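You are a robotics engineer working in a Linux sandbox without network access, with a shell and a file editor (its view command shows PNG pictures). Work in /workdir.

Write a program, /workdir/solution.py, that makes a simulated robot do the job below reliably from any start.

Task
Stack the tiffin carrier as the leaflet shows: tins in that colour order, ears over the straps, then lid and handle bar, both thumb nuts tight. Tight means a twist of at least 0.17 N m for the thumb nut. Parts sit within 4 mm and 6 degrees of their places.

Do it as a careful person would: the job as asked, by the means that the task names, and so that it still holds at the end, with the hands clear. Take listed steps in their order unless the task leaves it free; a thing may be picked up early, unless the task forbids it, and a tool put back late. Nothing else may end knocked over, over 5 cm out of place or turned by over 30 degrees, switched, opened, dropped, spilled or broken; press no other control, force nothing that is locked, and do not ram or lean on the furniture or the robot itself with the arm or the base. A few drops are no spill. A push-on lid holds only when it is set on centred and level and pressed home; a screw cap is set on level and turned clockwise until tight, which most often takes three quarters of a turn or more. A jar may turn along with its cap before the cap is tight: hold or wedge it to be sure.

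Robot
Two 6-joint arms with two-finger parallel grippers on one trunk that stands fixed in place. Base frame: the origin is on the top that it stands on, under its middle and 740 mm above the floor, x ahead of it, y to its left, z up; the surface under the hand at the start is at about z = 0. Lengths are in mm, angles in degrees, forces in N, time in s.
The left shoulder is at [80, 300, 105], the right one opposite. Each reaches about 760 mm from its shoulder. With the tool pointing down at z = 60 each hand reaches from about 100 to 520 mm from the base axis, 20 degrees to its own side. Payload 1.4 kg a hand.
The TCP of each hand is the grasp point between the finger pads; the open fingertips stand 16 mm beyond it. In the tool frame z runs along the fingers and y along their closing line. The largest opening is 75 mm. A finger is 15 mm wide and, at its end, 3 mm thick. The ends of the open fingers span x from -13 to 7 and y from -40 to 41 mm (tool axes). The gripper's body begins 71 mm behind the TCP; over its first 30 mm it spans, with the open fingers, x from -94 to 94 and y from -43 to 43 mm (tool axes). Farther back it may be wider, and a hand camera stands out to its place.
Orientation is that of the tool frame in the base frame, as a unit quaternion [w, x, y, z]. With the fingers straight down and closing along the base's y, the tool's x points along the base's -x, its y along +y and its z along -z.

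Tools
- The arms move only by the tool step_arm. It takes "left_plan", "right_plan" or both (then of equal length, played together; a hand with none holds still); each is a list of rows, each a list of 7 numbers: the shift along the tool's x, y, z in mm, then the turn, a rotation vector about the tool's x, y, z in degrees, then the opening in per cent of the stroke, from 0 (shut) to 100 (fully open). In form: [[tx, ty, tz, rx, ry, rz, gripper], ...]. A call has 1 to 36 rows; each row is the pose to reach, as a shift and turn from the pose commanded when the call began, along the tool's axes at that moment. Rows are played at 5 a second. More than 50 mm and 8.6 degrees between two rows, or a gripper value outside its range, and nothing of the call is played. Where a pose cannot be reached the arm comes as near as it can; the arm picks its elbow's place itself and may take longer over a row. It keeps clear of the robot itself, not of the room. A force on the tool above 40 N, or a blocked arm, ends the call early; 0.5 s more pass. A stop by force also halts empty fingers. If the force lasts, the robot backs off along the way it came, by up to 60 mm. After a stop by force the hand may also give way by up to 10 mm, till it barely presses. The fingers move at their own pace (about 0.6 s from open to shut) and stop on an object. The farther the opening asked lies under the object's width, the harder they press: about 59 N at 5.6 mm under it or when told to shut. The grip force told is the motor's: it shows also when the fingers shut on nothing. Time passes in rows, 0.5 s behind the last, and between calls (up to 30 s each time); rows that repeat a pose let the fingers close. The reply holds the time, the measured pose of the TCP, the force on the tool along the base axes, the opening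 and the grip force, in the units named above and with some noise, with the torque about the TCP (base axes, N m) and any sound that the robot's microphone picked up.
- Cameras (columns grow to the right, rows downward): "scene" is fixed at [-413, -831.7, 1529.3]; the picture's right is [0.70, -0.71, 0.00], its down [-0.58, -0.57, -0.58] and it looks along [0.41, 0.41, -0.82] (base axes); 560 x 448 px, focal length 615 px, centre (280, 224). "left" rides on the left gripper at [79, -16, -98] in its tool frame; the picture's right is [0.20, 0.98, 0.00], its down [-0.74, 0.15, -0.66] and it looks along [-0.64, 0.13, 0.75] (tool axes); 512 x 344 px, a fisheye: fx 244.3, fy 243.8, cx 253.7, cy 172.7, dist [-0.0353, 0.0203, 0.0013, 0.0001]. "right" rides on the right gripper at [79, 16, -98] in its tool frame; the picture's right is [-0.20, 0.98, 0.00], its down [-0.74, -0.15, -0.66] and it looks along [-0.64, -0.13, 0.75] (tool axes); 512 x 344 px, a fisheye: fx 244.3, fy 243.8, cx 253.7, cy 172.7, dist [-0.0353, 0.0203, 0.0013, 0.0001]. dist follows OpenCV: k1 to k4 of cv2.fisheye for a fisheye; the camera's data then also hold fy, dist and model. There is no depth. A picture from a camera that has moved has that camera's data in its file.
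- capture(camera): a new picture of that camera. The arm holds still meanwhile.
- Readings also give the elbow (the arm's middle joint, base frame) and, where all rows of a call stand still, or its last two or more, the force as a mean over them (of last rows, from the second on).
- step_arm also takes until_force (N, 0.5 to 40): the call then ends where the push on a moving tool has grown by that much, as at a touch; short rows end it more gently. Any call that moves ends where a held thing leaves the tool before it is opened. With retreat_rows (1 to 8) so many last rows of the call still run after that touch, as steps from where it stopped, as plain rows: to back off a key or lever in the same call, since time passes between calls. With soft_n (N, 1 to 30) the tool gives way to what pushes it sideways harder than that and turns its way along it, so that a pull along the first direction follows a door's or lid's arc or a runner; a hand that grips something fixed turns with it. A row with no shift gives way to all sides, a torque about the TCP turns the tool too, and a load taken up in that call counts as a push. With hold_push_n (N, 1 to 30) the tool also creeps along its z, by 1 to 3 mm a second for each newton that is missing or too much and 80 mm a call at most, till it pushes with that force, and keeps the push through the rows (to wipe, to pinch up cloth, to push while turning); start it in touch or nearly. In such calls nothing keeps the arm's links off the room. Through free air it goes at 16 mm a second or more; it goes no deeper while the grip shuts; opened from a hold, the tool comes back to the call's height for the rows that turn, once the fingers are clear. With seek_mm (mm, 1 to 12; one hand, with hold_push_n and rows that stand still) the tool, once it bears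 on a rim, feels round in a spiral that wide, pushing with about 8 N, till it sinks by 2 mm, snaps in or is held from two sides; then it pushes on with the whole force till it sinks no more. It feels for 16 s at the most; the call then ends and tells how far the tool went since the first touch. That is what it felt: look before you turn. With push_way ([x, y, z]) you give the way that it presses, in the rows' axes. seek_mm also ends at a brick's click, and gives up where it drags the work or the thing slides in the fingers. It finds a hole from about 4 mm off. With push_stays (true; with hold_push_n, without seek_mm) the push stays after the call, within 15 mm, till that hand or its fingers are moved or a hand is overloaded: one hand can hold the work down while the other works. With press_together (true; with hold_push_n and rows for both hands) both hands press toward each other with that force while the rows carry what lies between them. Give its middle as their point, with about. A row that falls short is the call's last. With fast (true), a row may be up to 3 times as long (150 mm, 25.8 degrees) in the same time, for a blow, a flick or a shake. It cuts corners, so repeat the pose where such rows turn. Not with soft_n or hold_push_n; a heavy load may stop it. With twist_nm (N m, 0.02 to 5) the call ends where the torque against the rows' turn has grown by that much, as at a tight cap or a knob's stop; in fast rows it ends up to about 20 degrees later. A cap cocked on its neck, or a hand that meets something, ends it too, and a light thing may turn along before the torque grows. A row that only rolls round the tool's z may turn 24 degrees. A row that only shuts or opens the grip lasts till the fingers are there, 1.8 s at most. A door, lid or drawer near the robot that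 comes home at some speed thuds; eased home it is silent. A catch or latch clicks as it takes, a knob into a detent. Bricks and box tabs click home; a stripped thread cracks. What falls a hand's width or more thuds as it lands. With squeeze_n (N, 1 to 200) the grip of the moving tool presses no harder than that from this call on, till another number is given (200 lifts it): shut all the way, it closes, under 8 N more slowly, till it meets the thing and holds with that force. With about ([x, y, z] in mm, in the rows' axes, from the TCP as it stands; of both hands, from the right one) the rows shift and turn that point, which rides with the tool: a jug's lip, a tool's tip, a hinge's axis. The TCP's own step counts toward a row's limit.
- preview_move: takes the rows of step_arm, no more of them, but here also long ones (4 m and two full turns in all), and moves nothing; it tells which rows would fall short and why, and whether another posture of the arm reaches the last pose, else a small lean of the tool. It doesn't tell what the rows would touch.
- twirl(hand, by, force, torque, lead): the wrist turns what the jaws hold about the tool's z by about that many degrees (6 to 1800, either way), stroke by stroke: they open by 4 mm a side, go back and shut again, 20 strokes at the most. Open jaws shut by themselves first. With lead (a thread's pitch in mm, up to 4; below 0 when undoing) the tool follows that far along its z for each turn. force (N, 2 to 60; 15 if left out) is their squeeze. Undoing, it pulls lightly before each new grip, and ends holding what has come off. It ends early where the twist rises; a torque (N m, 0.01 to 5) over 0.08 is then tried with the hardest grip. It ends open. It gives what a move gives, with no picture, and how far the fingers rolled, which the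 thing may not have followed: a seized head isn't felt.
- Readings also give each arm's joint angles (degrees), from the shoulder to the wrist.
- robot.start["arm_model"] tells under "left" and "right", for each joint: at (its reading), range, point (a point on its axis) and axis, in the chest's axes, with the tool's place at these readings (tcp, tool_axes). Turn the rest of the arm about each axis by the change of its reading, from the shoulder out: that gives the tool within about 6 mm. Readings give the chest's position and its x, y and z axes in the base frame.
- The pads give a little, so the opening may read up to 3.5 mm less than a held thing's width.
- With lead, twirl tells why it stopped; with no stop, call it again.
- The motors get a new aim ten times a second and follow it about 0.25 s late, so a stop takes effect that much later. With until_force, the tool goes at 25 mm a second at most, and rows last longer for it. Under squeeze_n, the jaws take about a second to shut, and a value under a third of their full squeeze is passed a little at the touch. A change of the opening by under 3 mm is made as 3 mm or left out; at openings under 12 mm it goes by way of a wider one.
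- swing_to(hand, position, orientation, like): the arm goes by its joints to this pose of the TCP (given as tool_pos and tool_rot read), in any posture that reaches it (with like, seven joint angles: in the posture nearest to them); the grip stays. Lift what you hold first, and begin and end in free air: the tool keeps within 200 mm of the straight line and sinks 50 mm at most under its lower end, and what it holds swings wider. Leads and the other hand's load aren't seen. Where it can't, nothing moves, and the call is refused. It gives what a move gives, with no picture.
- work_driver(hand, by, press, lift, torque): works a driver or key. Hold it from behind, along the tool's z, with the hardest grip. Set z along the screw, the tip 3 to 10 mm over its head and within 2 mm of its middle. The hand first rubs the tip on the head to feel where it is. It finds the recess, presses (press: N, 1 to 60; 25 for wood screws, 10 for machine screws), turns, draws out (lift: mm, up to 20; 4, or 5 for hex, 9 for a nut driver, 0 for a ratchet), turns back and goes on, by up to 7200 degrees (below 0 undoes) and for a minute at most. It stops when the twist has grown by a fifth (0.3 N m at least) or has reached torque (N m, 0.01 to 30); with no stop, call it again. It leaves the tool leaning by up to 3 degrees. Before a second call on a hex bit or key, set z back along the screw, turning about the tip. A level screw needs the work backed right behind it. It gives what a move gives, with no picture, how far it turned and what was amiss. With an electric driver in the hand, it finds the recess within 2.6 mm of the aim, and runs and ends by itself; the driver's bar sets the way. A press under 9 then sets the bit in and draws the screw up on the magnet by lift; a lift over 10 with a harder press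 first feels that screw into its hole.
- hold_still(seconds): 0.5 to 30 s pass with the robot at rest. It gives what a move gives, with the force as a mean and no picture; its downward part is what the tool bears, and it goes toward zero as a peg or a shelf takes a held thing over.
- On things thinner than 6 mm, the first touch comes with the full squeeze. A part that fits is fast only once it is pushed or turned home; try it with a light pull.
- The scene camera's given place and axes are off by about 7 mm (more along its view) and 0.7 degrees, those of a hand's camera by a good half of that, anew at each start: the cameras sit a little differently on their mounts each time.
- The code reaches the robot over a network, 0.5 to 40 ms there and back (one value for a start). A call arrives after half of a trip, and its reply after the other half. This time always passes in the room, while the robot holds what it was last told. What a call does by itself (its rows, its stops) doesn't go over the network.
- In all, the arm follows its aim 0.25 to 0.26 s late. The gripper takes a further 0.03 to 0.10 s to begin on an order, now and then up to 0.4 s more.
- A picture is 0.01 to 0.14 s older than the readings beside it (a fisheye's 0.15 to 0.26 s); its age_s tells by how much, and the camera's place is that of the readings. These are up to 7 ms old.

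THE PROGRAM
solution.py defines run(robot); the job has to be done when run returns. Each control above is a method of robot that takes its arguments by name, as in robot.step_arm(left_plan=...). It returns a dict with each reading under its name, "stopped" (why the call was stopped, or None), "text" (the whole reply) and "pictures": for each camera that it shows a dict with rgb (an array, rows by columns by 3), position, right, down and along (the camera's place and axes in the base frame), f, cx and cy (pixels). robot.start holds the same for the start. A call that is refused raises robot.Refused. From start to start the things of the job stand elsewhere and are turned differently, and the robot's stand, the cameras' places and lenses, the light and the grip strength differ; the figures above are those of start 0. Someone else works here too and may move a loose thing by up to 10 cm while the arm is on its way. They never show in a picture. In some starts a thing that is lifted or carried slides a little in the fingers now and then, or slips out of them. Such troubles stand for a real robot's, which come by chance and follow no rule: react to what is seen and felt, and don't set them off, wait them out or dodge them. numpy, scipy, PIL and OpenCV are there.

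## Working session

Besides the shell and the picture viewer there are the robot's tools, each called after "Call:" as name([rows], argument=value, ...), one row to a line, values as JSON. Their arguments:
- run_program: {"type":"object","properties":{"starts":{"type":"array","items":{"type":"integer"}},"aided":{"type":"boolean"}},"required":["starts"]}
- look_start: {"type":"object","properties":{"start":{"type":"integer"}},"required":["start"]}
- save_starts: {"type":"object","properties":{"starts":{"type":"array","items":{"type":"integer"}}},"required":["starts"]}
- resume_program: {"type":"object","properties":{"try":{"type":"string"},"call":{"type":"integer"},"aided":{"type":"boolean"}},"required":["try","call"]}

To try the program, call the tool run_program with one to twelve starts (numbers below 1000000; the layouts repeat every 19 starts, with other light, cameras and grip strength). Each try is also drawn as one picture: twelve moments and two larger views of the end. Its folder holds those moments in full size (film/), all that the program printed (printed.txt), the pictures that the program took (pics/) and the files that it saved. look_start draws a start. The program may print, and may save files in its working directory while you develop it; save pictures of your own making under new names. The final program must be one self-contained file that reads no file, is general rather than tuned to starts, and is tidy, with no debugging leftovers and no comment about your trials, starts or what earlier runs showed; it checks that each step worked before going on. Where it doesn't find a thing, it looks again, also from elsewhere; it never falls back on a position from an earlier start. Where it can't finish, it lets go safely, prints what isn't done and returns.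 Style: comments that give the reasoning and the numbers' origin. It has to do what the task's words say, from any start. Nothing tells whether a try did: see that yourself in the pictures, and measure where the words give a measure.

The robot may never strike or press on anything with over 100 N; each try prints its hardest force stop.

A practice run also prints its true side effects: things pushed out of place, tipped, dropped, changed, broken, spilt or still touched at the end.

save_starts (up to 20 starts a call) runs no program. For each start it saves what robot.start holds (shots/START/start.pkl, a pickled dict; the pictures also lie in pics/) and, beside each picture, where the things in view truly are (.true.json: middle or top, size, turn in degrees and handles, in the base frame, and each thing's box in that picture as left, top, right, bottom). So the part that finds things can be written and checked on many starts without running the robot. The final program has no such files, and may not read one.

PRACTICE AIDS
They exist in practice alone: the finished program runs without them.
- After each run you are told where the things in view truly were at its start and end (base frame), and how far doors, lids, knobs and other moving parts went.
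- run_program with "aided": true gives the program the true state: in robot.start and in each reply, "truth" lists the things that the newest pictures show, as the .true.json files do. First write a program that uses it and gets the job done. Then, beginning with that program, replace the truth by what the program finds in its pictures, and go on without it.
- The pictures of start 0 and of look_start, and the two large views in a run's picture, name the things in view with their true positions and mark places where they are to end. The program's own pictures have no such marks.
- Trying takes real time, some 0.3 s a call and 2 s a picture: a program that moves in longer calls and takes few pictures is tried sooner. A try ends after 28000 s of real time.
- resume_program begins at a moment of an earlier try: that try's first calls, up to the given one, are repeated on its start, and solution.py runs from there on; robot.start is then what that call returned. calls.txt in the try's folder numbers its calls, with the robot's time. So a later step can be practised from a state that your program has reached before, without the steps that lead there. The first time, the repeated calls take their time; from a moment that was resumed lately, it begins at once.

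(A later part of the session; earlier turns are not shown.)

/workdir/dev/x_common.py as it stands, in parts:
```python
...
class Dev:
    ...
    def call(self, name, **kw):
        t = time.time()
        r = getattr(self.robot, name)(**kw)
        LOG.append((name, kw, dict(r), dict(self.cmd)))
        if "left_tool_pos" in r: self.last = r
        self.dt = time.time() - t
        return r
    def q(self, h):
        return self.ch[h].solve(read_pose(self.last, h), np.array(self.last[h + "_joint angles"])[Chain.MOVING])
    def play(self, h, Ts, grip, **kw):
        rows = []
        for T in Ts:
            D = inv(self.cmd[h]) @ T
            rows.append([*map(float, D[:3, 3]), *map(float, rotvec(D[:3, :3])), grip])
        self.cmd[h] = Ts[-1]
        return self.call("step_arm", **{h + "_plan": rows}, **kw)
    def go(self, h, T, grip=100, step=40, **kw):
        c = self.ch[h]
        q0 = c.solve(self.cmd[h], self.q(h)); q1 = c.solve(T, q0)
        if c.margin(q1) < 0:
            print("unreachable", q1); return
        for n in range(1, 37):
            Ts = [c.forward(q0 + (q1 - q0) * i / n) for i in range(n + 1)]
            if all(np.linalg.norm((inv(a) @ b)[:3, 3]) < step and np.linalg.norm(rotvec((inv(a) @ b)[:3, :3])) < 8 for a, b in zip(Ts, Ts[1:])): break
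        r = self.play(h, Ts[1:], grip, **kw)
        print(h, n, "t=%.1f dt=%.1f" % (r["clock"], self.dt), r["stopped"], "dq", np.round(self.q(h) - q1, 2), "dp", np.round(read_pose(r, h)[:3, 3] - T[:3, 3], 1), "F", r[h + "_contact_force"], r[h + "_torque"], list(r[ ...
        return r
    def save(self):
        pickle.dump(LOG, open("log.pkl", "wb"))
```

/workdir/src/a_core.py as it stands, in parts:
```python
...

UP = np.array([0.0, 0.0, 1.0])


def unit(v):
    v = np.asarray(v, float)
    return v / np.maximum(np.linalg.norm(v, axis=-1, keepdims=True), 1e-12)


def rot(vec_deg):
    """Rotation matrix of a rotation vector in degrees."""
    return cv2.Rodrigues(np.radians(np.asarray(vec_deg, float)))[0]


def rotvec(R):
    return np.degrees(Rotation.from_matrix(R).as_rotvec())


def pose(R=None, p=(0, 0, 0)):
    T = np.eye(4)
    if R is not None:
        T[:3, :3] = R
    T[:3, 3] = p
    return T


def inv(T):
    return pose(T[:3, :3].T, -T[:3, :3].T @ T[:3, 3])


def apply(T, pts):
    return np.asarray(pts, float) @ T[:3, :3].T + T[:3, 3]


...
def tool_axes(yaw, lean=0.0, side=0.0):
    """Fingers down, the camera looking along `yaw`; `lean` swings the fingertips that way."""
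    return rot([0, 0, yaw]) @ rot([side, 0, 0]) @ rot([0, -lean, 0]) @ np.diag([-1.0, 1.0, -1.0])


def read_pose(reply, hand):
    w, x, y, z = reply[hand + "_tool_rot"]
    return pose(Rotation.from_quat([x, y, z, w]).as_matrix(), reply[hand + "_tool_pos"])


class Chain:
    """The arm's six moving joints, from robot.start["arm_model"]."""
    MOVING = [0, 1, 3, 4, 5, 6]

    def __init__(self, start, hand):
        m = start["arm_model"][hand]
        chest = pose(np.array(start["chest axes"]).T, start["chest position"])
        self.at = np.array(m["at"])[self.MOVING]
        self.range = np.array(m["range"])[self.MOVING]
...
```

View /workdir/dev/a.png

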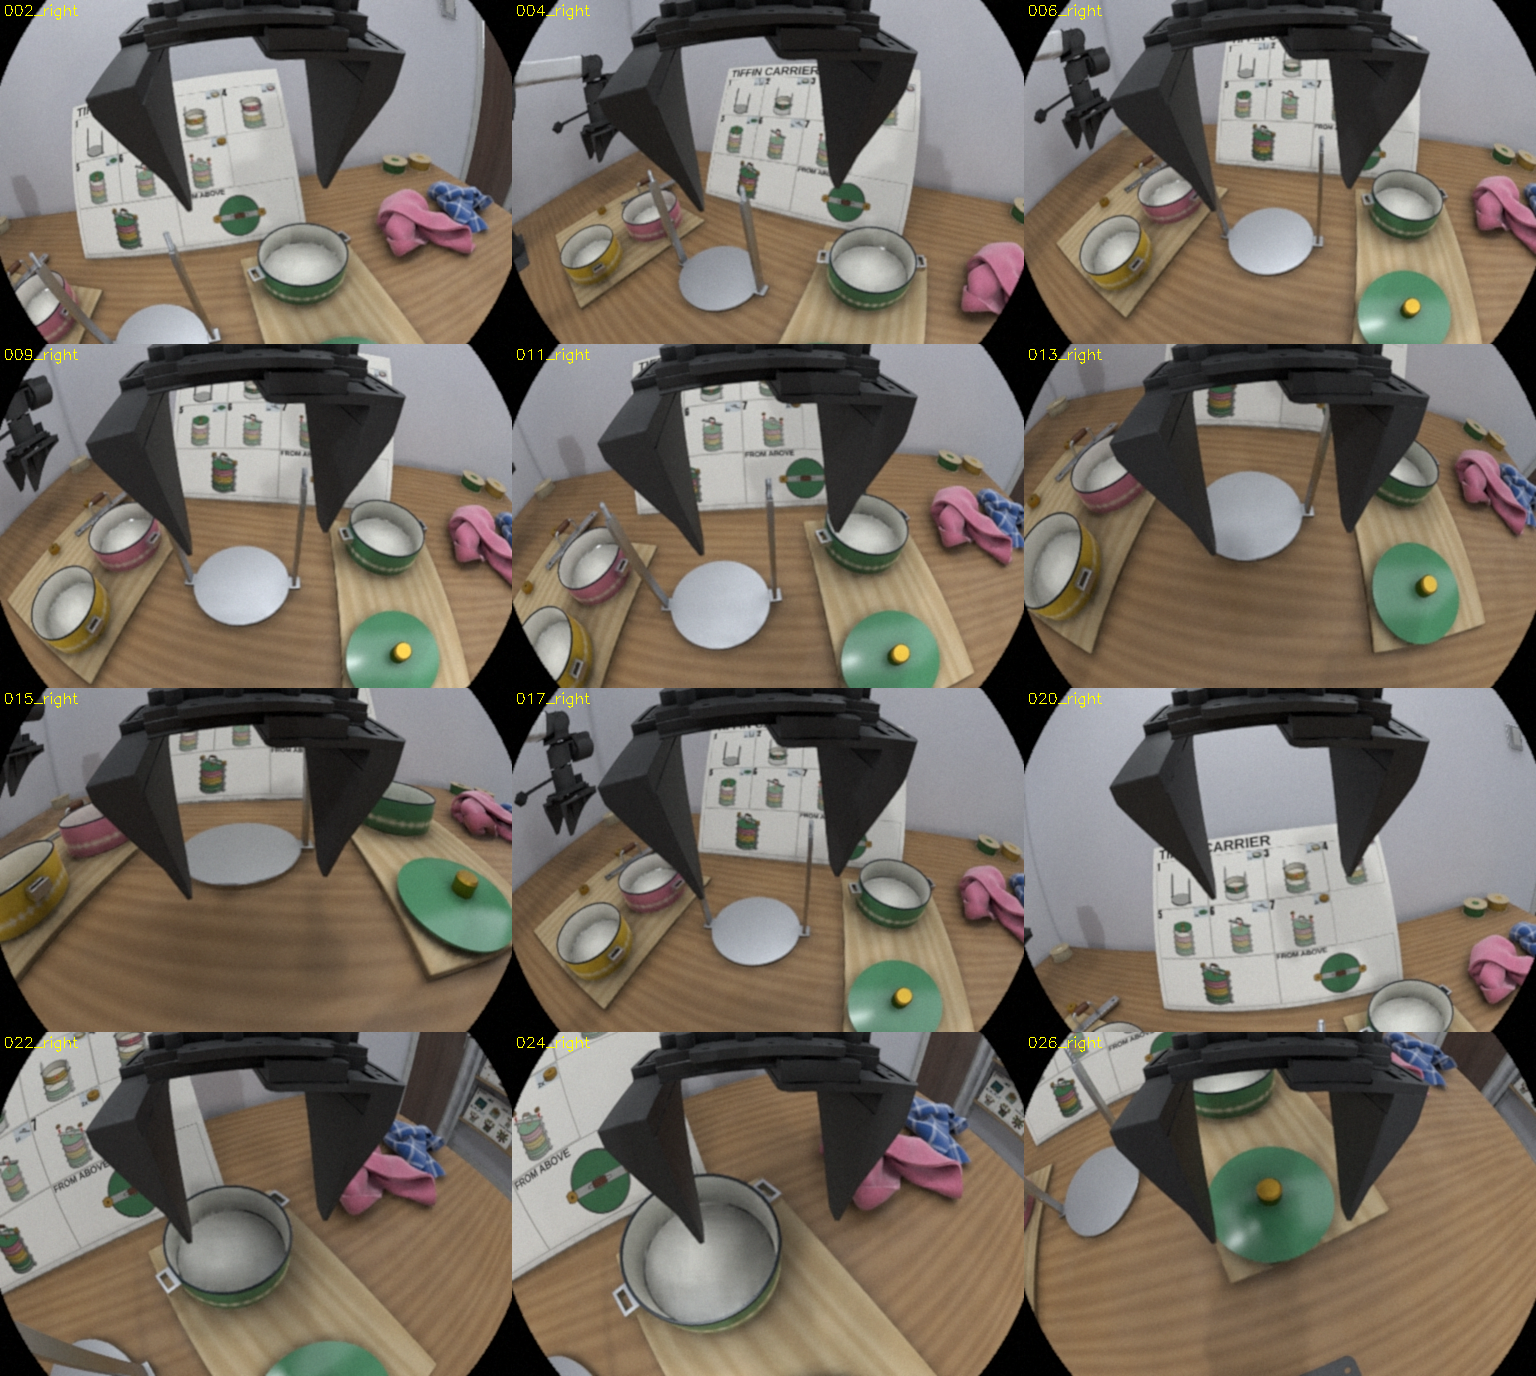

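View /workdir/dev/b.png

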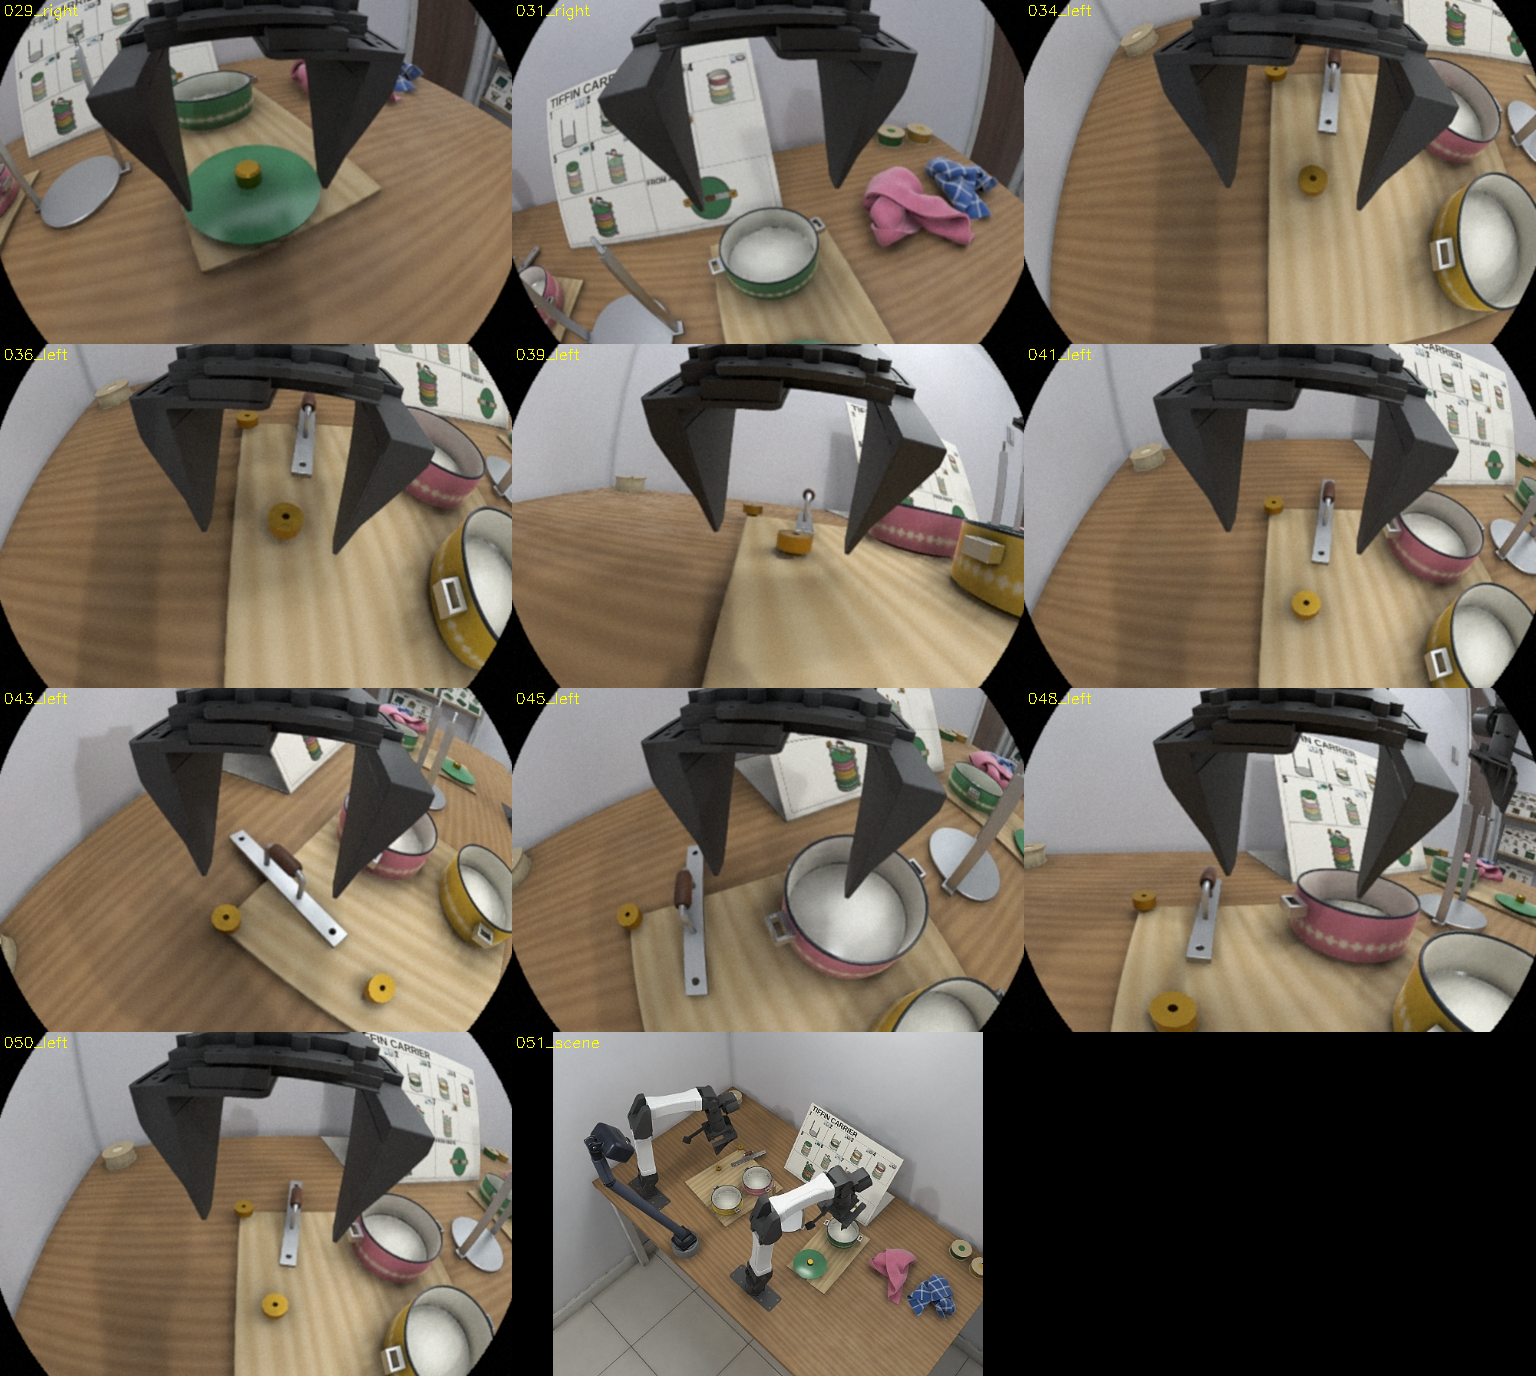

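```bash
cd /workdir && cat > dev/t.py <<'E'
import pickle,cv2,numpy as np
L=pickle.load(open('runs/003_start0/log.pkl','rb'))
base=set(L[0][2].keys())
for i,(n,kw,r,c) in enumerate(L):
    if n=='step_arm':
        ex={k:v for k,v in r.items() if k not in base and 'allow' not in k}
        if ex: print(i,ex)
print({k:v for k,v in L[2][2]['pictures']['right'].items() if k!='rgb'})
def crop(f,x,y,w=64,h=64,s=6):
    im=cv2.imread(f'runs/003_start0/pics/{f}.png')[::-1,::-1]
    im=np.pad(im,((100,100),(100,100),(0,0)))
    return cv2.resize(im[y+100-h//2:y+100+h//2,x+100-w//2:x+100+w//2],None,fx=s,fy=s,interpolation=cv2.INTER_CUBIC)
cs=[crop('036_left',452,252),crop('039_left',470,205),crop('039_left',283,196),crop('011_right',258,158),crop('011_right',100,178),crop('011_right',258,248),crop('031_right',95,255),crop('024_right',114,268),crop('029_right',248,175),crop('043_left',290,180),crop('043_left',325,235),crop('048_left',460,135)]
cv2.imwrite('dev/a.png',np.vstack([np.hstack(cs[i:i+4]) for i in (0,4,8)]))
E
python3 dev/t.py
```

```text
25 {'right hand out of reach, approached as far as the arm can': "row 5 (row 5: the arm would meet the robot's body; short by 8.0 mm and 9.0 degrees)"}
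{'position': array([ 216.1, -311.9,  276.6]), 'right': array([0.1886, 0.979 , 0.0777]), 'down': array([ 0.3984, -0.1486,  0.905 ]), 'along': array([ 0.8976, -0.1398, -0.4181]), 'f': 244.3, 'cx': 253.7, 'cy': 172.7, 'fy': 243.8, 'dist': array([-0.0353,  0.0203,  0.0013,  0.0001]), 'model': 'fisheye', 'age_s': 0.2}
```

View /workdir/dev/a.png

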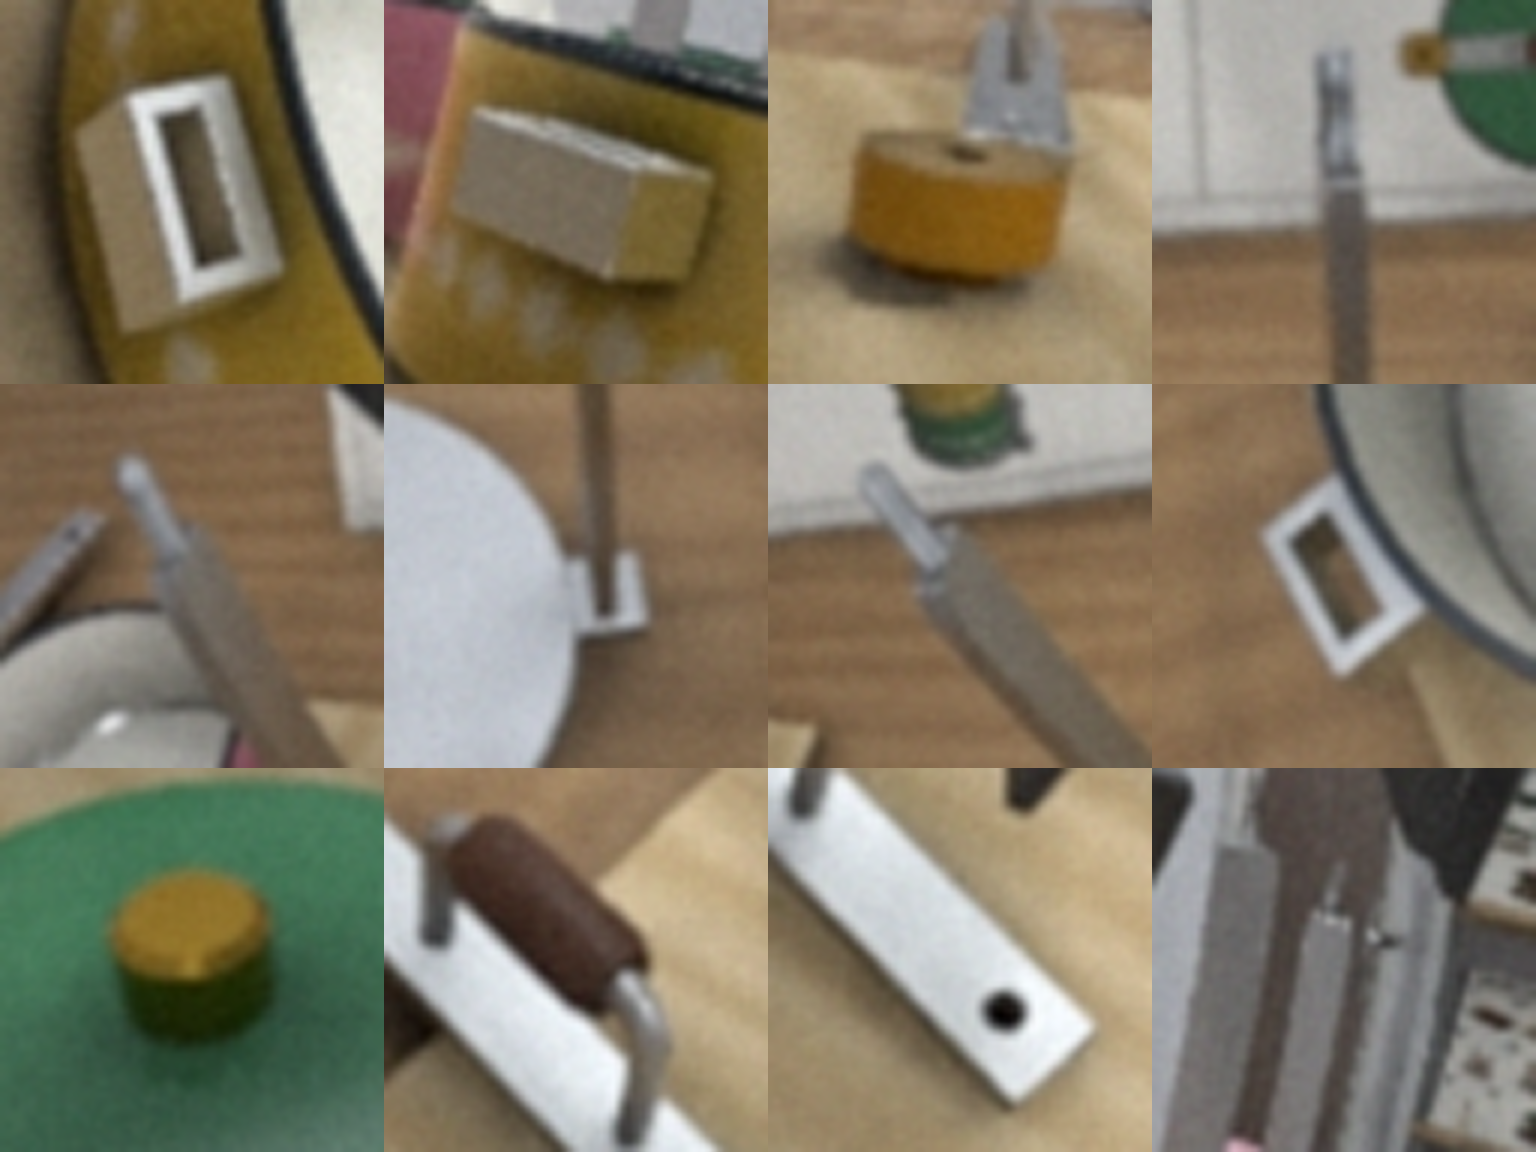

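```bash
cd /workdir && cat > dev/vis0.py <<'E'
import pickle,json,sys
exec(open('/workdir/src/a_core.py').read())
class View:
    def __init__(self, pic):
        self.rgb = np.ascontiguousarray(pic["rgb"])
        self.f = np.array([pic["f"], pic.get("fy", pic["f"])])
        self.c = np.array([pic["cx"], pic["cy"]])
        self.dist = np.asarray(pic["dist"], float) if pic.get("model") == "fisheye" else None
        R = Rotation.from_matrix(np.array([pic["right"], pic["down"], pic["along"]]).T).as_matrix()
        self.T = pose(R, pic["position"]); self.T0=self.T.copy()
        self.img = cv2.GaussianBlur(self.rgb.astype(np.float32),(0,0),0.6)
    def pix(self, P):
        if self.dist is None:
            return P[..., :2] / np.maximum(P[..., 2:], 1e-3) * self.f + self.c
        r = np.maximum(np.hypot(P[..., 0], P[..., 1]), 1e-9)
        t = np.arctan2(r, P[..., 2]); t2 = t * t; k = self.dist
        d = t * (1 + t2 * (k[0] + t2 * (k[1] + t2 * (k[2] + t2 * k[3]))))
        return P[..., :2] * (d / r)[..., None] * self.f + self.c
    def project(self, P, T=None):
        T = self.T if T is None else T
        return self.pix((np.asarray(P, float) - T[:3, 3]) @ T[:3, :3])
    def ray(self, uv):
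        m = (np.asarray(uv, float) - self.c) / self.f
        if self.dist is None:
            return unit(np.concatenate([m, np.ones_like(m[..., :1])], -1))
        d = np.maximum(np.linalg.norm(m, axis=-1), 1e-9); t = d.copy(); k = self.dist
        for _ in range(8):
            t2 = t * t
            t = d / (1 + t2 * (k[0] + t2 * (k[1] + t2 * (k[2] + t2 * k[3]))))
        return np.concatenate([m * (np.sin(t) / d)[..., None], np.cos(t)[..., None]], -1)
    def sample(self, uv, img=None):
        img = self.img if img is None else img
        sh=uv.shape[:-1]
        uv=uv.reshape(-1,2)
        return np.stack([ndimage.map_coordinates(img[...,c],[uv[:,1],uv[:,0]],order=1,mode='nearest') for c in range(3)],-1).reshape(*sh,3)
def circle(r,z,n=90):
    a=np.linspace(0,2*np.pi,n,endpoint=False)
    return np.c_[r*np.cos(a),r*np.sin(a),np.full(n,z)]
def seg(a,b,n=20):
    return np.linspace(a,b,n)
def rect(x0,x1,y0,y1,z,n=10):
    c=[[x0,y0,z],[x1,y0,z],[x1,y1,z],[x0,y1,z]]
    return np.vstack([seg(c[i],c[(i+1)%4],n) for i in range(4)])
def draw(v,pts,s=2,col=(0,255,255),im=None):
    if im is None: im=cv2.resize(v.rgb[...,::-1],None,fx=s,fy=s,interpolation=cv2.INTER_CUBIC)
    for u in v.project(pts):
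        x,y=np.round((u+0.5)*s-0.5).astype(int)
        if 0<=x<im.shape[1] and 0<=y<im.shape[0]: im[y,x]=col
    return im
E
cat > dev/t.py <<'E'
exec(open('dev/vis0.py').read())
L=pickle.load(open('runs/003_start0/log.pkl','rb'))
tr=L[0][2]['truth']
P=[]
for t in tr:
    if 'yaw' not in t: continue
    T=pose(rot([0,0,t['yaw']]),[*t['centre'][:2],t['foot_top_z'][0]])
    n=t['name']
    if n=='tiffin tin': P.append(apply(T,np.vstack([circle(60,45,200),rect(60,75,-12,12,38),rect(-60,-75,-12,12,38)])))
    if 'frame' in n: P.append(apply(T,np.vstack([circle(63,4,200),seg([68,0,0],[68,0,173],100),seg([-68,0,0],[-68,0,173],100)])))
    if 'lid' in n: P.append(apply(T,circle(60,6,200)))
    if 'nut' in n: P.append(apply(T,circle(12.5,14)))
    if 'board' in n: P.append(apply(T,rect(-t['size'][0]/2,t['size'][0]/2,-145,145,8,200)))
P=np.vstack(P)
ims=[]
for i in [6,10,20,32,40,42]:
    r=L[i][2]
    if L[i][0]!='capture': r=L[i+1][2]
    v=View(list(r['pictures'].values())[0])
    ims.append(draw(v,P,1)[::-1,::-1])
cv2.imwrite('dev/a.png',np.vstack([np.hstack(ims[i:i+3]) for i in (0,3)]))
E
python3 dev/t.py
```

```text
(no output)
```

View /workdir/dev/a.png

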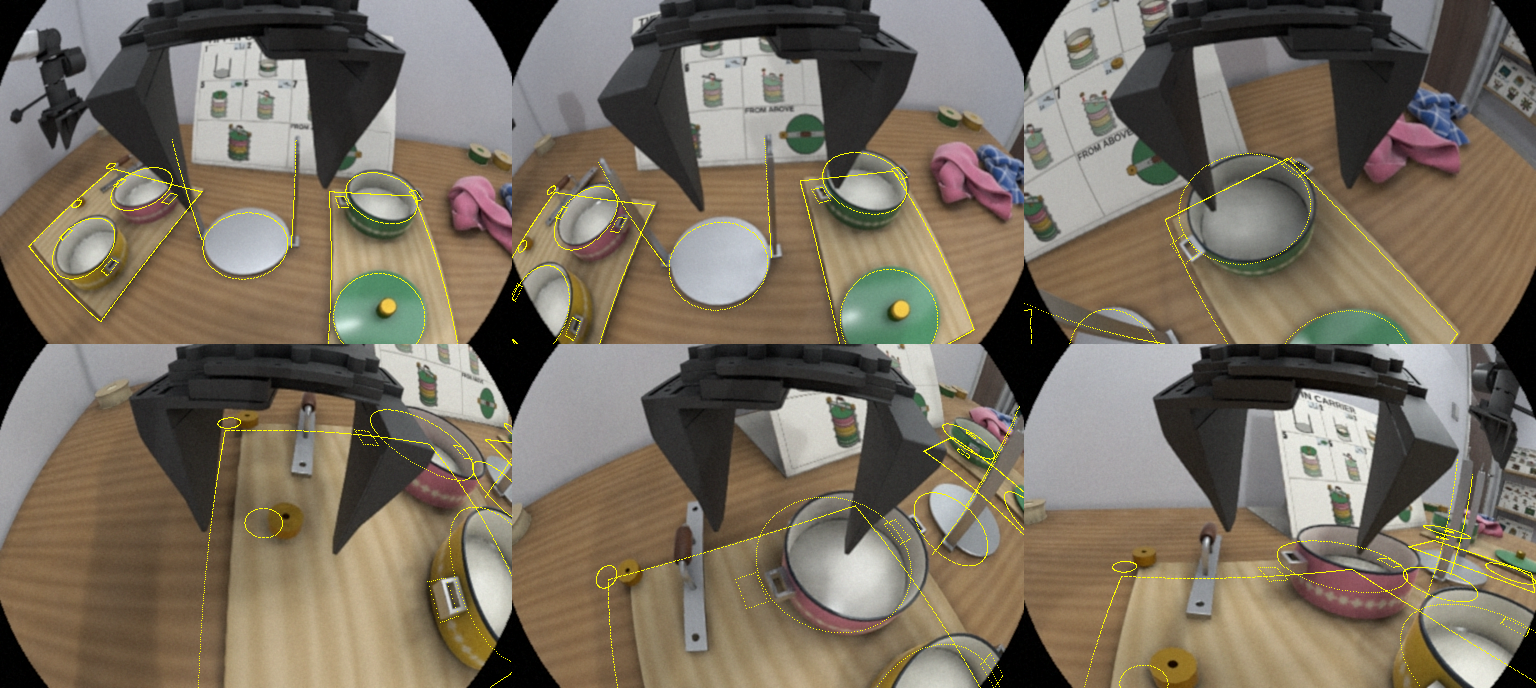

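```bash
cd /workdir && python3 - <<'E'
s=open('src/a_core.py').read()
s=s[:s.index('class Chain')]
s+='''def spin(axis, deg):
    """Rotation matrices about one of the axes (0, 1, 2) for an array of angles."""
    a = np.radians(np.asarray(deg, float))
    R = np.zeros(a.shape + (3, 3))
    i, j = (axis + 1) % 3, (axis + 2) % 3
    R[..., axis, axis] = 1
    R[..., i, i] = R[..., j, j] = np.cos(a)
    R[..., j, i] = np.sin(a)
    R[..., i, j] = -np.sin(a)
    return R


class Chain:
    """An arm's kinematics in closed form: a turn at the base, three pitches, a wrist's yaw and roll.

    Angles count from the posture HOME, in which every joint's axis lies along a base axis,
    and in the sense of that base axis, so they mean the same for both arms.
    """
    MOVING = [0, 1, 3, 4, 5, 6]
    HOME = np.array([0.0, 0.0, 90.0, 90.0, 90.0, 0.0])
    AXES = [2, 1, 1, 1, 0, 2]

    def __init__(self, start, hand):
        model = start["arm_model"][hand]
        chest = pose(np.array(start["chest axes"]).T, start["chest position"])
        T, points, signs = chest, [], []
        for j, home, k in zip(self.MOVING, self.HOME, self.AXES):
            axis, point = unit(model["axis"][j]), np.array(model["point"][j])
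            points.append(apply(T, point))
            signs.append(np.sign((T[:3, :3] @ axis)[k]))
            R = rot(axis * (home - model["at"][j]))
            T = T @ pose(R, point - R @ point)
        self.sign = np.array(signs)
        self.range = np.sort((np.array(model["range"])[self.MOVING] - self.HOME[:, None]) * self.sign[:, None])
        self.base = points[0] * [1, 1, 0]
        # The last two axes meet in one point, which lies in the arm's upright plane.
        wrist = np.array([points[5][0], 0.0, points[4][2]])
        plane = np.array([self.base, *points[1:4], wrist, wrist])
        plane[:, 1] = self.base[1]
        self.links = np.diff(np.vstack([plane, apply(T, model["tcp"])]), axis=0)

    def angles(self, readings):
        return (np.array(readings)[self.MOVING] - self.HOME) * self.sign

    def frames(self, q):
        """Tool pose, the joints' places and the joints' axes; q may hold many postures."""
        q = np.asarray(q, float)
        R, p, points, axes = np.eye(3), np.broadcast_to(self.base, q.shape[:-1] + (3,)), [], []
        for j, k in enumerate(self.AXES):
            R = R @ spin(k, q[..., j])
            points.append(p)
            axes.append(R[..., k])
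            p = p + R @ self.links[j]
        return pose(R @ FINGERS_DOWN, p), np.stack(points, -2), np.stack(axes, -2)

    def forward(self, q):
        return self.frames(q)[0]

    def jacobian(self, q):
        """Tool shift (mm) and turn (degrees) for each joint's degree."""
        T, points, axes = self.frames(q)
        return np.vstack([np.radians(np.cross(axes, T[:3, 3] - points)).T, axes.T])

    def solve(self, T):
        """Joint angles, elbow up, for one or many tool poses; NaN where the arm is too short."""
        R = T[..., :3, :3] @ FINGERS_DOWN
        wrist = T[..., :3, 3] - R @ self.links[5] - self.base
        turn = np.degrees(np.arctan2(wrist[..., 1], wrist[..., 0]))
        M = spin(2, -turn) @ R
        pitch = np.degrees(np.arctan2(M[..., 0, 2], M[..., 2, 2]))
        yaw = np.degrees(np.arcsin(np.clip(-M[..., 1, 2], -1, 1)))
        roll = np.degrees(np.arctan2(M[..., 1, 0], M[..., 1, 1]))
        last = spin(1, pitch) @ self.links[3]
        x = np.hypot(wrist[..., 0], wrist[..., 1]) - last[..., 0] - self.links[0][0]
        z = wrist[..., 2] - last[..., 2] - self.links[0][2]
        upper, fore = np.linalg.norm(self.links[1:3], axis=1)
        rest = np.arctan2(self.links[1:3, 0], self.links[1:3, 2])
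        with np.errstate(invalid="ignore"):
            bend = np.arccos((x * x + z * z - upper ** 2 - fore ** 2) / (2 * upper * fore))
        shoulder = np.arctan2(x, z) - np.arctan2(fore * np.sin(bend), upper + fore * np.cos(bend))
        shoulder, elbow = np.degrees(shoulder - rest[0]), np.degrees(bend - rest[1] + rest[0])
        return np.stack([turn, shoulder, elbow, pitch - shoulder - elbow, yaw, roll], -1)

    def margin(self, q):
        """Degrees left to the nearest joint limit."""
        return np.nan_to_num(np.minimum(q - self.range[:, 0], self.range[:, 1] - q).min(-1), nan=-99.0)
'''
s=s.replace('''UP = np.array([0.0, 0.0, 1.0])
''','''UP = np.array([0.0, 0.0, 1.0])
FINGERS_DOWN = np.diag([-1.0, 1.0, -1.0])
''')
s=s.replace('''    T = np.eye(4)
    if R is not None:
        T[:3, :3] = R
    T[:3, 3] = p
    return T
''','''    R, p = np.eye(3) if R is None else np.asarray(R), np.asarray(p, float)
    T = np.zeros(np.broadcast_shapes(R.shape[:-2], p.shape[:-1]) + (4, 4))
    T[..., :3, :3], T[..., :3, 3], T[..., 3, 3] = R, p, 1
    return T
''')
s=s.replace("return rot([0, 0, yaw]) @ rot([side, 0, 0]) @ rot([0, -lean, 0]) @ np.diag([-1.0, 1.0, -1.0])","return spin(2, yaw) @ spin(0, side) @ spin(1, -np.asarray(lean, float)) @ FINGERS_DOWN")
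s=s.replace("return np.asarray(pts, float) @ T[:3, :3].T + T[:3, 3]","pts = np.asarray(pts, float)\n    if T.ndim == 2:\n        return pts @ T[:3, :3].T + T[:3, 3]\n    return pts @ np.swapaxes(T[..., :3, :3], -1, -2) + T[..., None, :3, 3]")
open('src/a_core.py','w').write(s)
E
cat > dev/t.py <<'E'
exec(open('dev/vis0.py').read())
np.set_printoptions(precision=2,suppress=True,linewidth=200)
L=pickle.load(open('runs/003_start0/log.pkl','rb'))
for h in ['right','left']:
    C=Chain(L[0][2],h); print(C.links,C.range.T,C.sign)
    for n,kw,r,c in L:
        if n=='step_arm' and h+'_plan' in kw:
            q=C.angles(r[h+'_joint angles']); T=read_pose(r,h)
            print(q,C.solve(T)-q,(inv(C.forward(q))@T)[:3,3])
        if n=='capture' and kw['camera']==h and 0:
            v=View(r['pictures'][h]); M=inv(T)@v.T; print('   ',M[:3,3],rotvec(M[:3,:3]))
# gripper overlay
def box(x0,x1,y0,y1,z0,z1):
    return np.vstack([rect(x0,x1,y0,y1,z0,30),rect(x0,x1,y0,y1,z1,30)]+[seg([x,y,z0],[x,y,z1]) for x in (x0,x1) for y in (y0,y1)])
G=np.vstack([box(-94,7,-43,43,-101,-71),box(-13,7,-40,40,-71,16),box(70,94,6,26,-110,-88),box(-74,-14,-30,30,-195,-101)])
ims=[]
for s in [15,7,17,4,3,1]:
    d=pickle.load(open(f'shots/{s}/start.pkl','rb'))
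    v=View(d['pictures']['scene']); T=read_pose(d,'right')
    im=draw(v,apply(T,G),3); u=(v.project(apply(T,[0,0,-110]))*3).astype(int)
    im=np.pad(im,((300,300),(300,300),(0,0)))
    ims.append(im[u[1]+30:u[1]+570,u[0]+50:u[0]+550])
cv2.imwrite('dev/a.png',np.vstack([np.hstack(ims[i:i+3]) for i in (0,3)]))
E
python3 dev/t.py
```

```text
[[  20.      0.    105.1 ]
 [  -0.      0.    264.06]
 [ 245.03    0.     59.96]
 [  -0.03    0.    -73.98]
 [   0.      0.      0.  ]
 [ -44.03    0.05 -166.35]] [[-148.  -88.  -88. -178.  -88. -118.]
 [ 173.  118.   85.   -2.   88.  118.]] [ 1.  1.  1.  1. -1. -1.]
[-10.5  -9.1  -2.1  -3.7  16.3  48.3] [ 0.01 -0.06  0.16 -0.14 -0.05 -0.06] [ 0.17 -0.1   0.37]
[ 14.7 -18.1   8.4  -4.5   3.1  10.1] [-0.05  0.1  -0.02 -0.04  0.04  0.02] [-0.33 -0.16  0.28]
[17.1 -7.5  5.8 -8.1  0.8  2.9] [ 0.11  0.01 -0.03  0.02 -0.08 -0.17] [-0.07  0.35 -0.11]
[ 8.9 -1.5  1.6 -8.2  0.3  0.2] [-0.03  0.08 -0.01 -0.04  0.   -0.11] [-0.3  -0.06  0.31]
[22.   1.1 14.1 -9.7 -2.9 -8.1] [ 0.01 -0.01  0.01  0.03 -0.01 -0.01] [ 0.16 -0.02  0.  ]
[ 25.7 -23.9  48.2 -43.4  -4.  -10.2] [-0.02  0.06 -0.03  0.02 -0.04 -0.1 ] [-0.06 -0.1   0.04]
[ 16.2 -18.9  10.5  -6.8   1.6   8.3] [-0.05  0.03  0.06  0.01  0.03  0.04] [ 0.27 -0.09  0.32]
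[ 10.4  -5.2 -13.7 -18.5  -2.8  -3.6] [ 0.01  0.05  0.06  0.01 -0.02 -0.05] [0.34 0.05 0.49]
[-17.4  22.8 -15.   -9.   -0.4  -2.7] [ 0.02 -0.03  0.11 -0.08 -0.02  0.05] [0.07 0.02 0.27]
[-21.6  36.5 -25.3  -7.1  -0.5   1.4] [ 0.05 -0.03  0.11 -0.07  0.01  0.07] [0.11 0.33 0.25]
[-22.6  -0.1  24.5  -9.1  -3.   12. ] [ 0.07 -0.05 -0.02 -0.04 -0.04 -0.07] [-0.24  0.08 -0.18]
[-29.3 -24.7  43.6 -28.    4.   18.2] [ 0.04 -0.05 -0.02 -0.07  0.07  0.02] [-0.54  0.15 -0.12]
[-19.1   4.3  -9.1 -10.5   6.9  17.1] [ 0.07 -0.01  0.11 -0.15 -0.07 -0.15] [-0.21  0.16  0.5 ]
[[  20.      0.    105.1 ]
 [  -0.01    0.    264.03]
 [ 245.      0.     60.03]
 [   0.02    0.    -74.01]
 [   0.      0.      0.  ]
 [ -43.97   -0.04 -166.31]] [[-173.  -88.  -88. -178.  -88. -118.]
 [ 148.  118.   85.   -2.   88.  118.]] [-1.  1.  1.  1.  1.  1.]
[-23.4  21.2   2.6 -10.6  -1.1   3.1] [ 0.01  0.02  0.   -0.03  0.01 -0.12] [-0.13  0.14  0.11]
[-23.8  13.   17.5 -30.   -0.4   3.9] [ 0.06  0.01  0.06  0.02 -0.1  -0.08] [0.38 0.09 0.23]
[-26.8 -29.1  63.1 -78.1   4.5   4.9] [-0.02  0.09 -0.03  0.04  0.01 -0.05] [0.22 0.01 0.14]
[-22.5   4.1  10.5 -24.9   0.6   2.4] [ 0.06  0.03 -0.09  0.01 -0.08 -0.01] [-0.37  0.05 -0.17]
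[-23.2  36.5 -28.8  -8.6   0.3 -46. ] [-0.   -0.05  0.03  0.02  0.1  -0.03] [ 0.36  0.07 -0.31]
[-36.   44.5 -42.2  -4.1   0.2  -4.3] [-0.02 -0.05  0.05 -0.06 -0.03 -0.07] [-0.11 -0.15 -0.1 ]
[-33.4  -6.5  33.  -65.4  -3.8  -4.8] [ 0.13 -0.02 -0.06  0.06 -0.13 -0.1 ] [-0.3   0.48 -0.28]
[-22.2   4.4   3.6 -18.6   0.    1.3] [ 0.03 -0.01  0.04  0.02 -0.04 -0.08] [0.25 0.1  0.04]
```

View /workdir/dev/a.png

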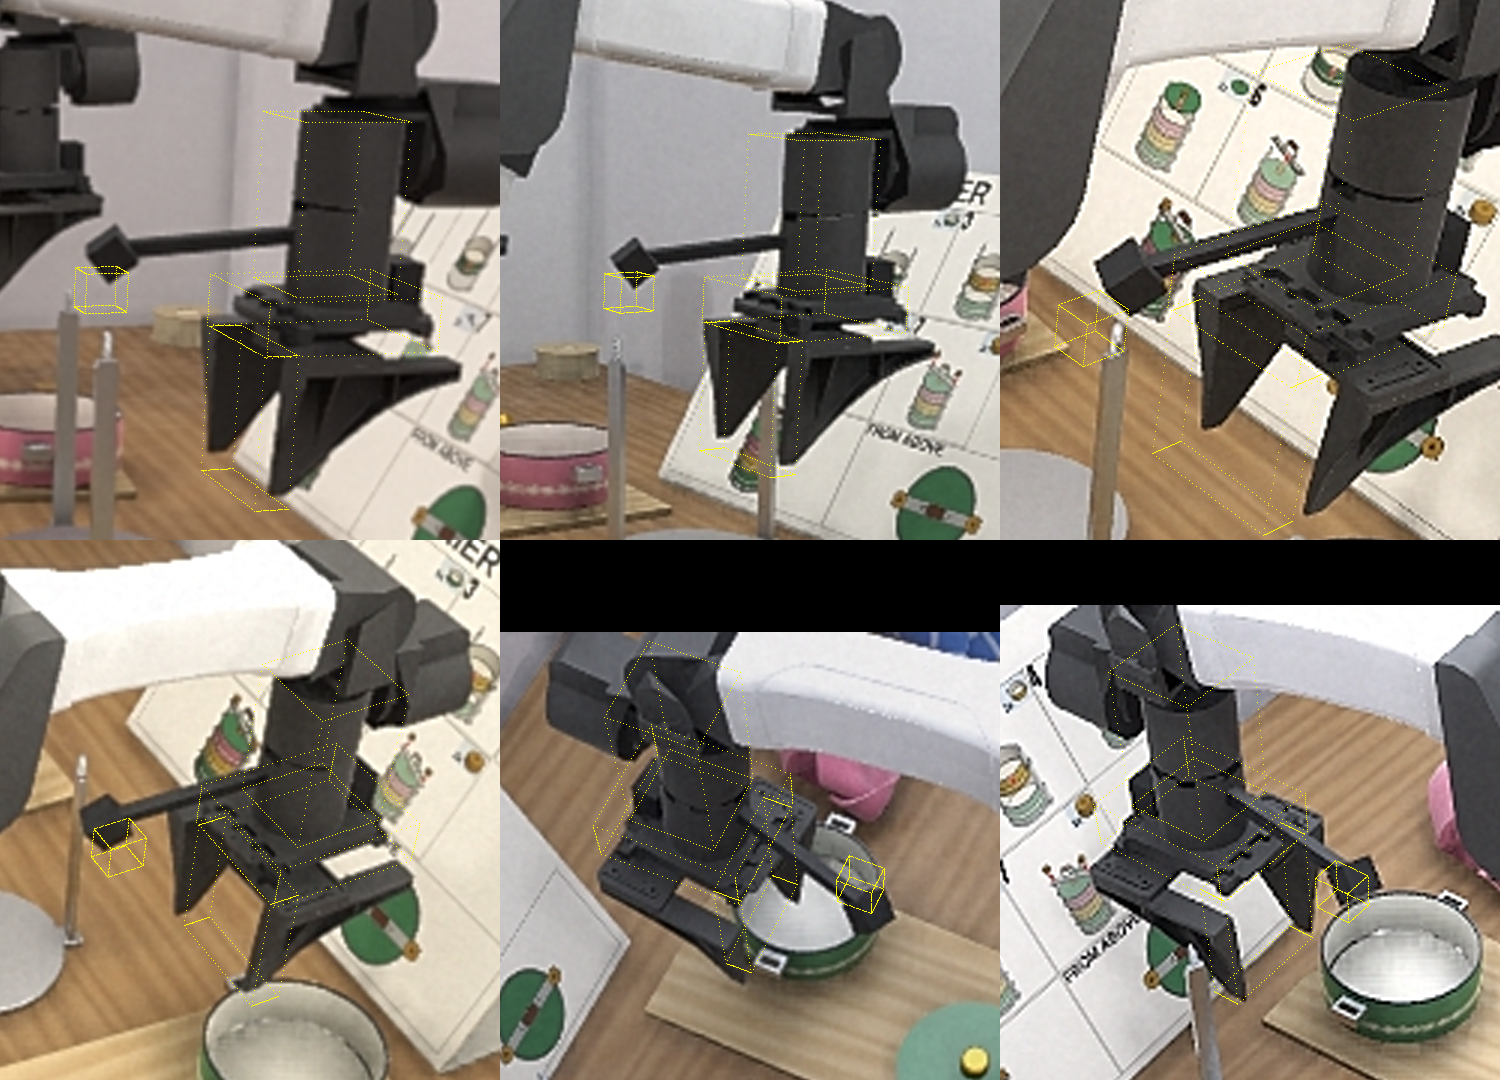

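```bash
cd /workdir && python3 - <<'E'
s=open('dev/x_common.py').read()
s=s.replace('''return self.ch[h].solve(read_pose(self.last, h), np.array(self.last[h + "_joint angles"])[Chain.MOVING])''','''return self.ch[h].solve(read_pose(self.last, h))''')
s=s.replace("q0 = c.solve(self.cmd[h], self.q(h)); q1 = c.solve(T, q0)","q0 = c.solve(self.cmd[h]); q1 = c.solve(T)")
s=s.replace('''        print(h, n,''','''        for k in r:
            if "reach" in k: print(k, r[k])
        if r["stopped"] or 0: print(h, n,''')
s=s.replace('''    def save(self):''','''    def swing(self, h, T):
        x, y, z, w = Rotation.from_matrix(T[:3, :3]).as_quat()
        self.cmd[h] = T
        return self.call("swing_to", hand=h, position=list(map(float,T[:3, 3])), orientation=[w, x, y, z])
    def save(self):''')
open('dev/x_common.py','w').write(s)
E
cat > dev/x2.py <<'E'

def run(robot):
    D = Dev(robot)
    rng=np.random.default_rng(0)
    try:
        D.swing("right", pose(tool_axes(0, 60), [400, -300, 330]))
        D.swing("left", pose(tool_axes(0, 60), [400, 300, 330]))
        for g in [100,60,30,0]:
            for h in ["right","left"]:
                D.play(h,[D.cmd[h]]*3,g); D.call("capture",camera=h)
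        D.go("right", pose(tool_axes(75, 45), [330, -40, 350]),100)
        for R,g in [(tool_axes(-15,60),0),(tool_axes(-15,60),100),(tool_axes(-20,70)@spin(2,80),0),(tool_axes(-20,70)@spin(2,-80),0),(tool_axes(-90,85),40)]:
            D.go("left", pose(R, [385, 75, 290]),g)
            D.play("left",[D.cmd["left"]]*2,g)
            D.call("capture",camera="right")
        D.go("left", pose(tool_axes(0, 60), [400, 300, 330]))
        D.go("right", pose(tool_axes(20, 35), [380, -200, 260]),100)
        C=D.ch["right"]; q0=C.solve(D.cmd["right"])
        seq=np.r_[np.arange(0,3.1,.3),np.arange(2.7,-3.1,-.3),np.arange(-2.7,0.1,.3)]
        for a in seq:
            D.play("right",[C.forward(q0+a*np.array([1,1,-1,1,1,1]))],100)
        for i in range(3): D.call("hold_still",seconds=2)
        for i in range(30):
            D.play("right",[C.forward(q0+rng.uniform(-2,2,6))],100)
    finally:
        D.save()
E
cat src/a_core.py dev/x_common.py dev/x2.py > solution.py
```

```text
(no output)
```

Call:
run_program(starts=[1,2])

```text
start 1: the program ran to its end; ended at 99 s after 109 calls; force stops 0; side effects: none; picture: runs/004_start1/film.png
truly, at the start (base frame, mm): tiffin carrier frame middle [339.0, -197.0, 86.0], turned 156.0 degrees; tiffin tin middle [369.0, -407.0, 31.0], turned -88.0 degrees; tiffin tin middle [192.0, 18.0, 31.0], turned 97.0 degrees; tiffin tin middle [379.0, 7.0, 31.0], turned -90.0 degrees; tiffin lid middle [176.0, -427.0, 22.0], turned -167.0 degrees; handle bar middle [441.0, 192.0, 30.0], turned -85.0 degrees; thumb nut middle [276.0, 214.0, 11.0], turned 4.0 degrees; thumb nut middle [341.0, 221.0, 12.0], turned -6.0 degrees; tiffin carrier leaflet middle [575.0, -213.0, 133.0], turned -89.0 degrees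; parts board middle [294.0, -409.0, 4.0], turned -88.0 degrees; parts board middle [304.0, 67.0, 4.0], turned -90.0 degrees; ribbon spool middle [617.0, 435.0, 15.0], turned 90.0 degrees; face towel middle [401.0, -608.0, 24.0], its own corners [[390.0, -542.0, 18.0], [431.0, -619.0, 3.0], [431.0, -547.0, 22.0], [301.0, -703.0, 4.0]], 24% lying open
truly, at the end (base frame, mm): tiffin carrier frame middle [339.0, -197.0, 86.0], turned 156.0 degrees; tiffin tin middle [369.0, -407.0, 31.0], turned -88.0 degrees; tiffin tin middle [192.0, 18.0, 31.0], turned 97.0 degrees; tiffin tin middle [379.0, 7.0, 31.0], turned -90.0 degrees; tiffin lid middle [176.0, -427.0, 22.0], turned -167.0 degrees; handle bar middle [441.0, 192.0, 30.0], turned -85.0 degrees; thumb nut middle [276.0, 214.0, 11.0], turned 4.0 degrees; thumb nut middle [341.0, 221.0, 12.0], turned -6.0 degrees; tiffin carrier leaflet middle [575.0, -213.0, 133.0], turned -89.0 degrees; parts board middle [294.0, -409.0, 4.0], turned -88.0 degrees; parts board middle [304.0, 67.0, 4.0], turned -90.0 degrees; ribbon spool middle [617.0, 435.0, 15.0], turned 90.0 degrees
unreachable [ 35.47024455  20.22849811 -60.68068214   2.8093923   26.74743859
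  30.26402627]

start 2: the program ran to its end; ended at 95 s after 109 calls; force stops 0; side effects: none; picture: runs/004_start2/film.png
truly, at the start (base frame, mm): tiffin carrier frame middle [343.0, -36.0, 86.0], turned 44.0 degrees; tiffin tin middle [419.0, -298.0, 31.0], turned 91.0 degrees; tiffin tin middle [240.0, 159.0, 31.0], turned 96.0 degrees; tiffin tin middle [429.0, 168.0, 31.0], turned -88.0 degrees; tiffin lid middle [235.0, -243.0, 22.0], turned 78.0 degrees; handle bar middle [350.0, 281.0, 30.0], turned 2.0 degrees; thumb nut middle [451.0, 333.0, 15.0], turned 166.0 degrees; thumb nut middle [311.0, 347.0, 15.0], turned 179.0 degrees; parts board middle [337.0, -257.0, 4.0], turned -92.0 degrees; parts board middle [352.0, 226.0, 4.0], turned -88.0 degrees; face towel middle [451.0, -458.0, 24.0], its own corners [[440.0, -392.0, 18.0], [481.0, -469.0, 3.0], [481.0, -397.0, 22.0], [351.0, -553.0, 4.0]], 24% lying open; tiffin carrier leaflet middle [636.0, -43.0, 133.0], turned -90.0 degrees; gift napkin middle [461.0, -628.0, 18.0], its own corners [[406.0, -704.0, 25.0], [506.0, -669.0, 2.0], [506.0, -670.0, 20.0], [362.0, -624.0, 5.0]], 22% lying open; ribbon spool middle [677.0, -595.0, 15.0], turned 90.0 degrees
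truly, at the end (base frame, mm): tiffin carrier frame middle [343.0, -36.0, 86.0], turned 44.0 degrees; tiffin tin middle [419.0, -298.0, 31.0], turned 91.0 degrees; tiffin tin middle [240.0, 159.0, 31.0], turned 96.0 degrees; tiffin tin middle [429.0, 168.0, 31.0], turned -88.0 degrees; tiffin lid middle [235.0, -243.0, 22.0], turned 78.0 degrees; handle bar middle [350.0, 281.0, 30.0], turned 2.0 degrees; thumb nut middle [451.0, 333.0, 15.0], turned 166.0 degrees; thumb nut middle [311.0, 347.0, 15.0], turned 179.0 degrees; parts board middle [337.0, -257.0, 4.0], turned -92.0 degrees; parts board middle [352.0, 226.0, 4.0], turned -88.0 degrees; tiffin carrier leaflet middle [636.0, -43.0, 133.0], turned -90.0 degrees; face towel middle [451.0, -458.0, 24.0], its own corners [[440.0, -392.0, 18.0], [481.0, -469.0, 3.0], [481.0, -397.0, 22.0], [351.0, -553.0, 4.0]], 24% lying open
unreachable [ 35.48291945  20.19057519 -60.58398157   2.74555746  26.73969712
  30.25278804]
```

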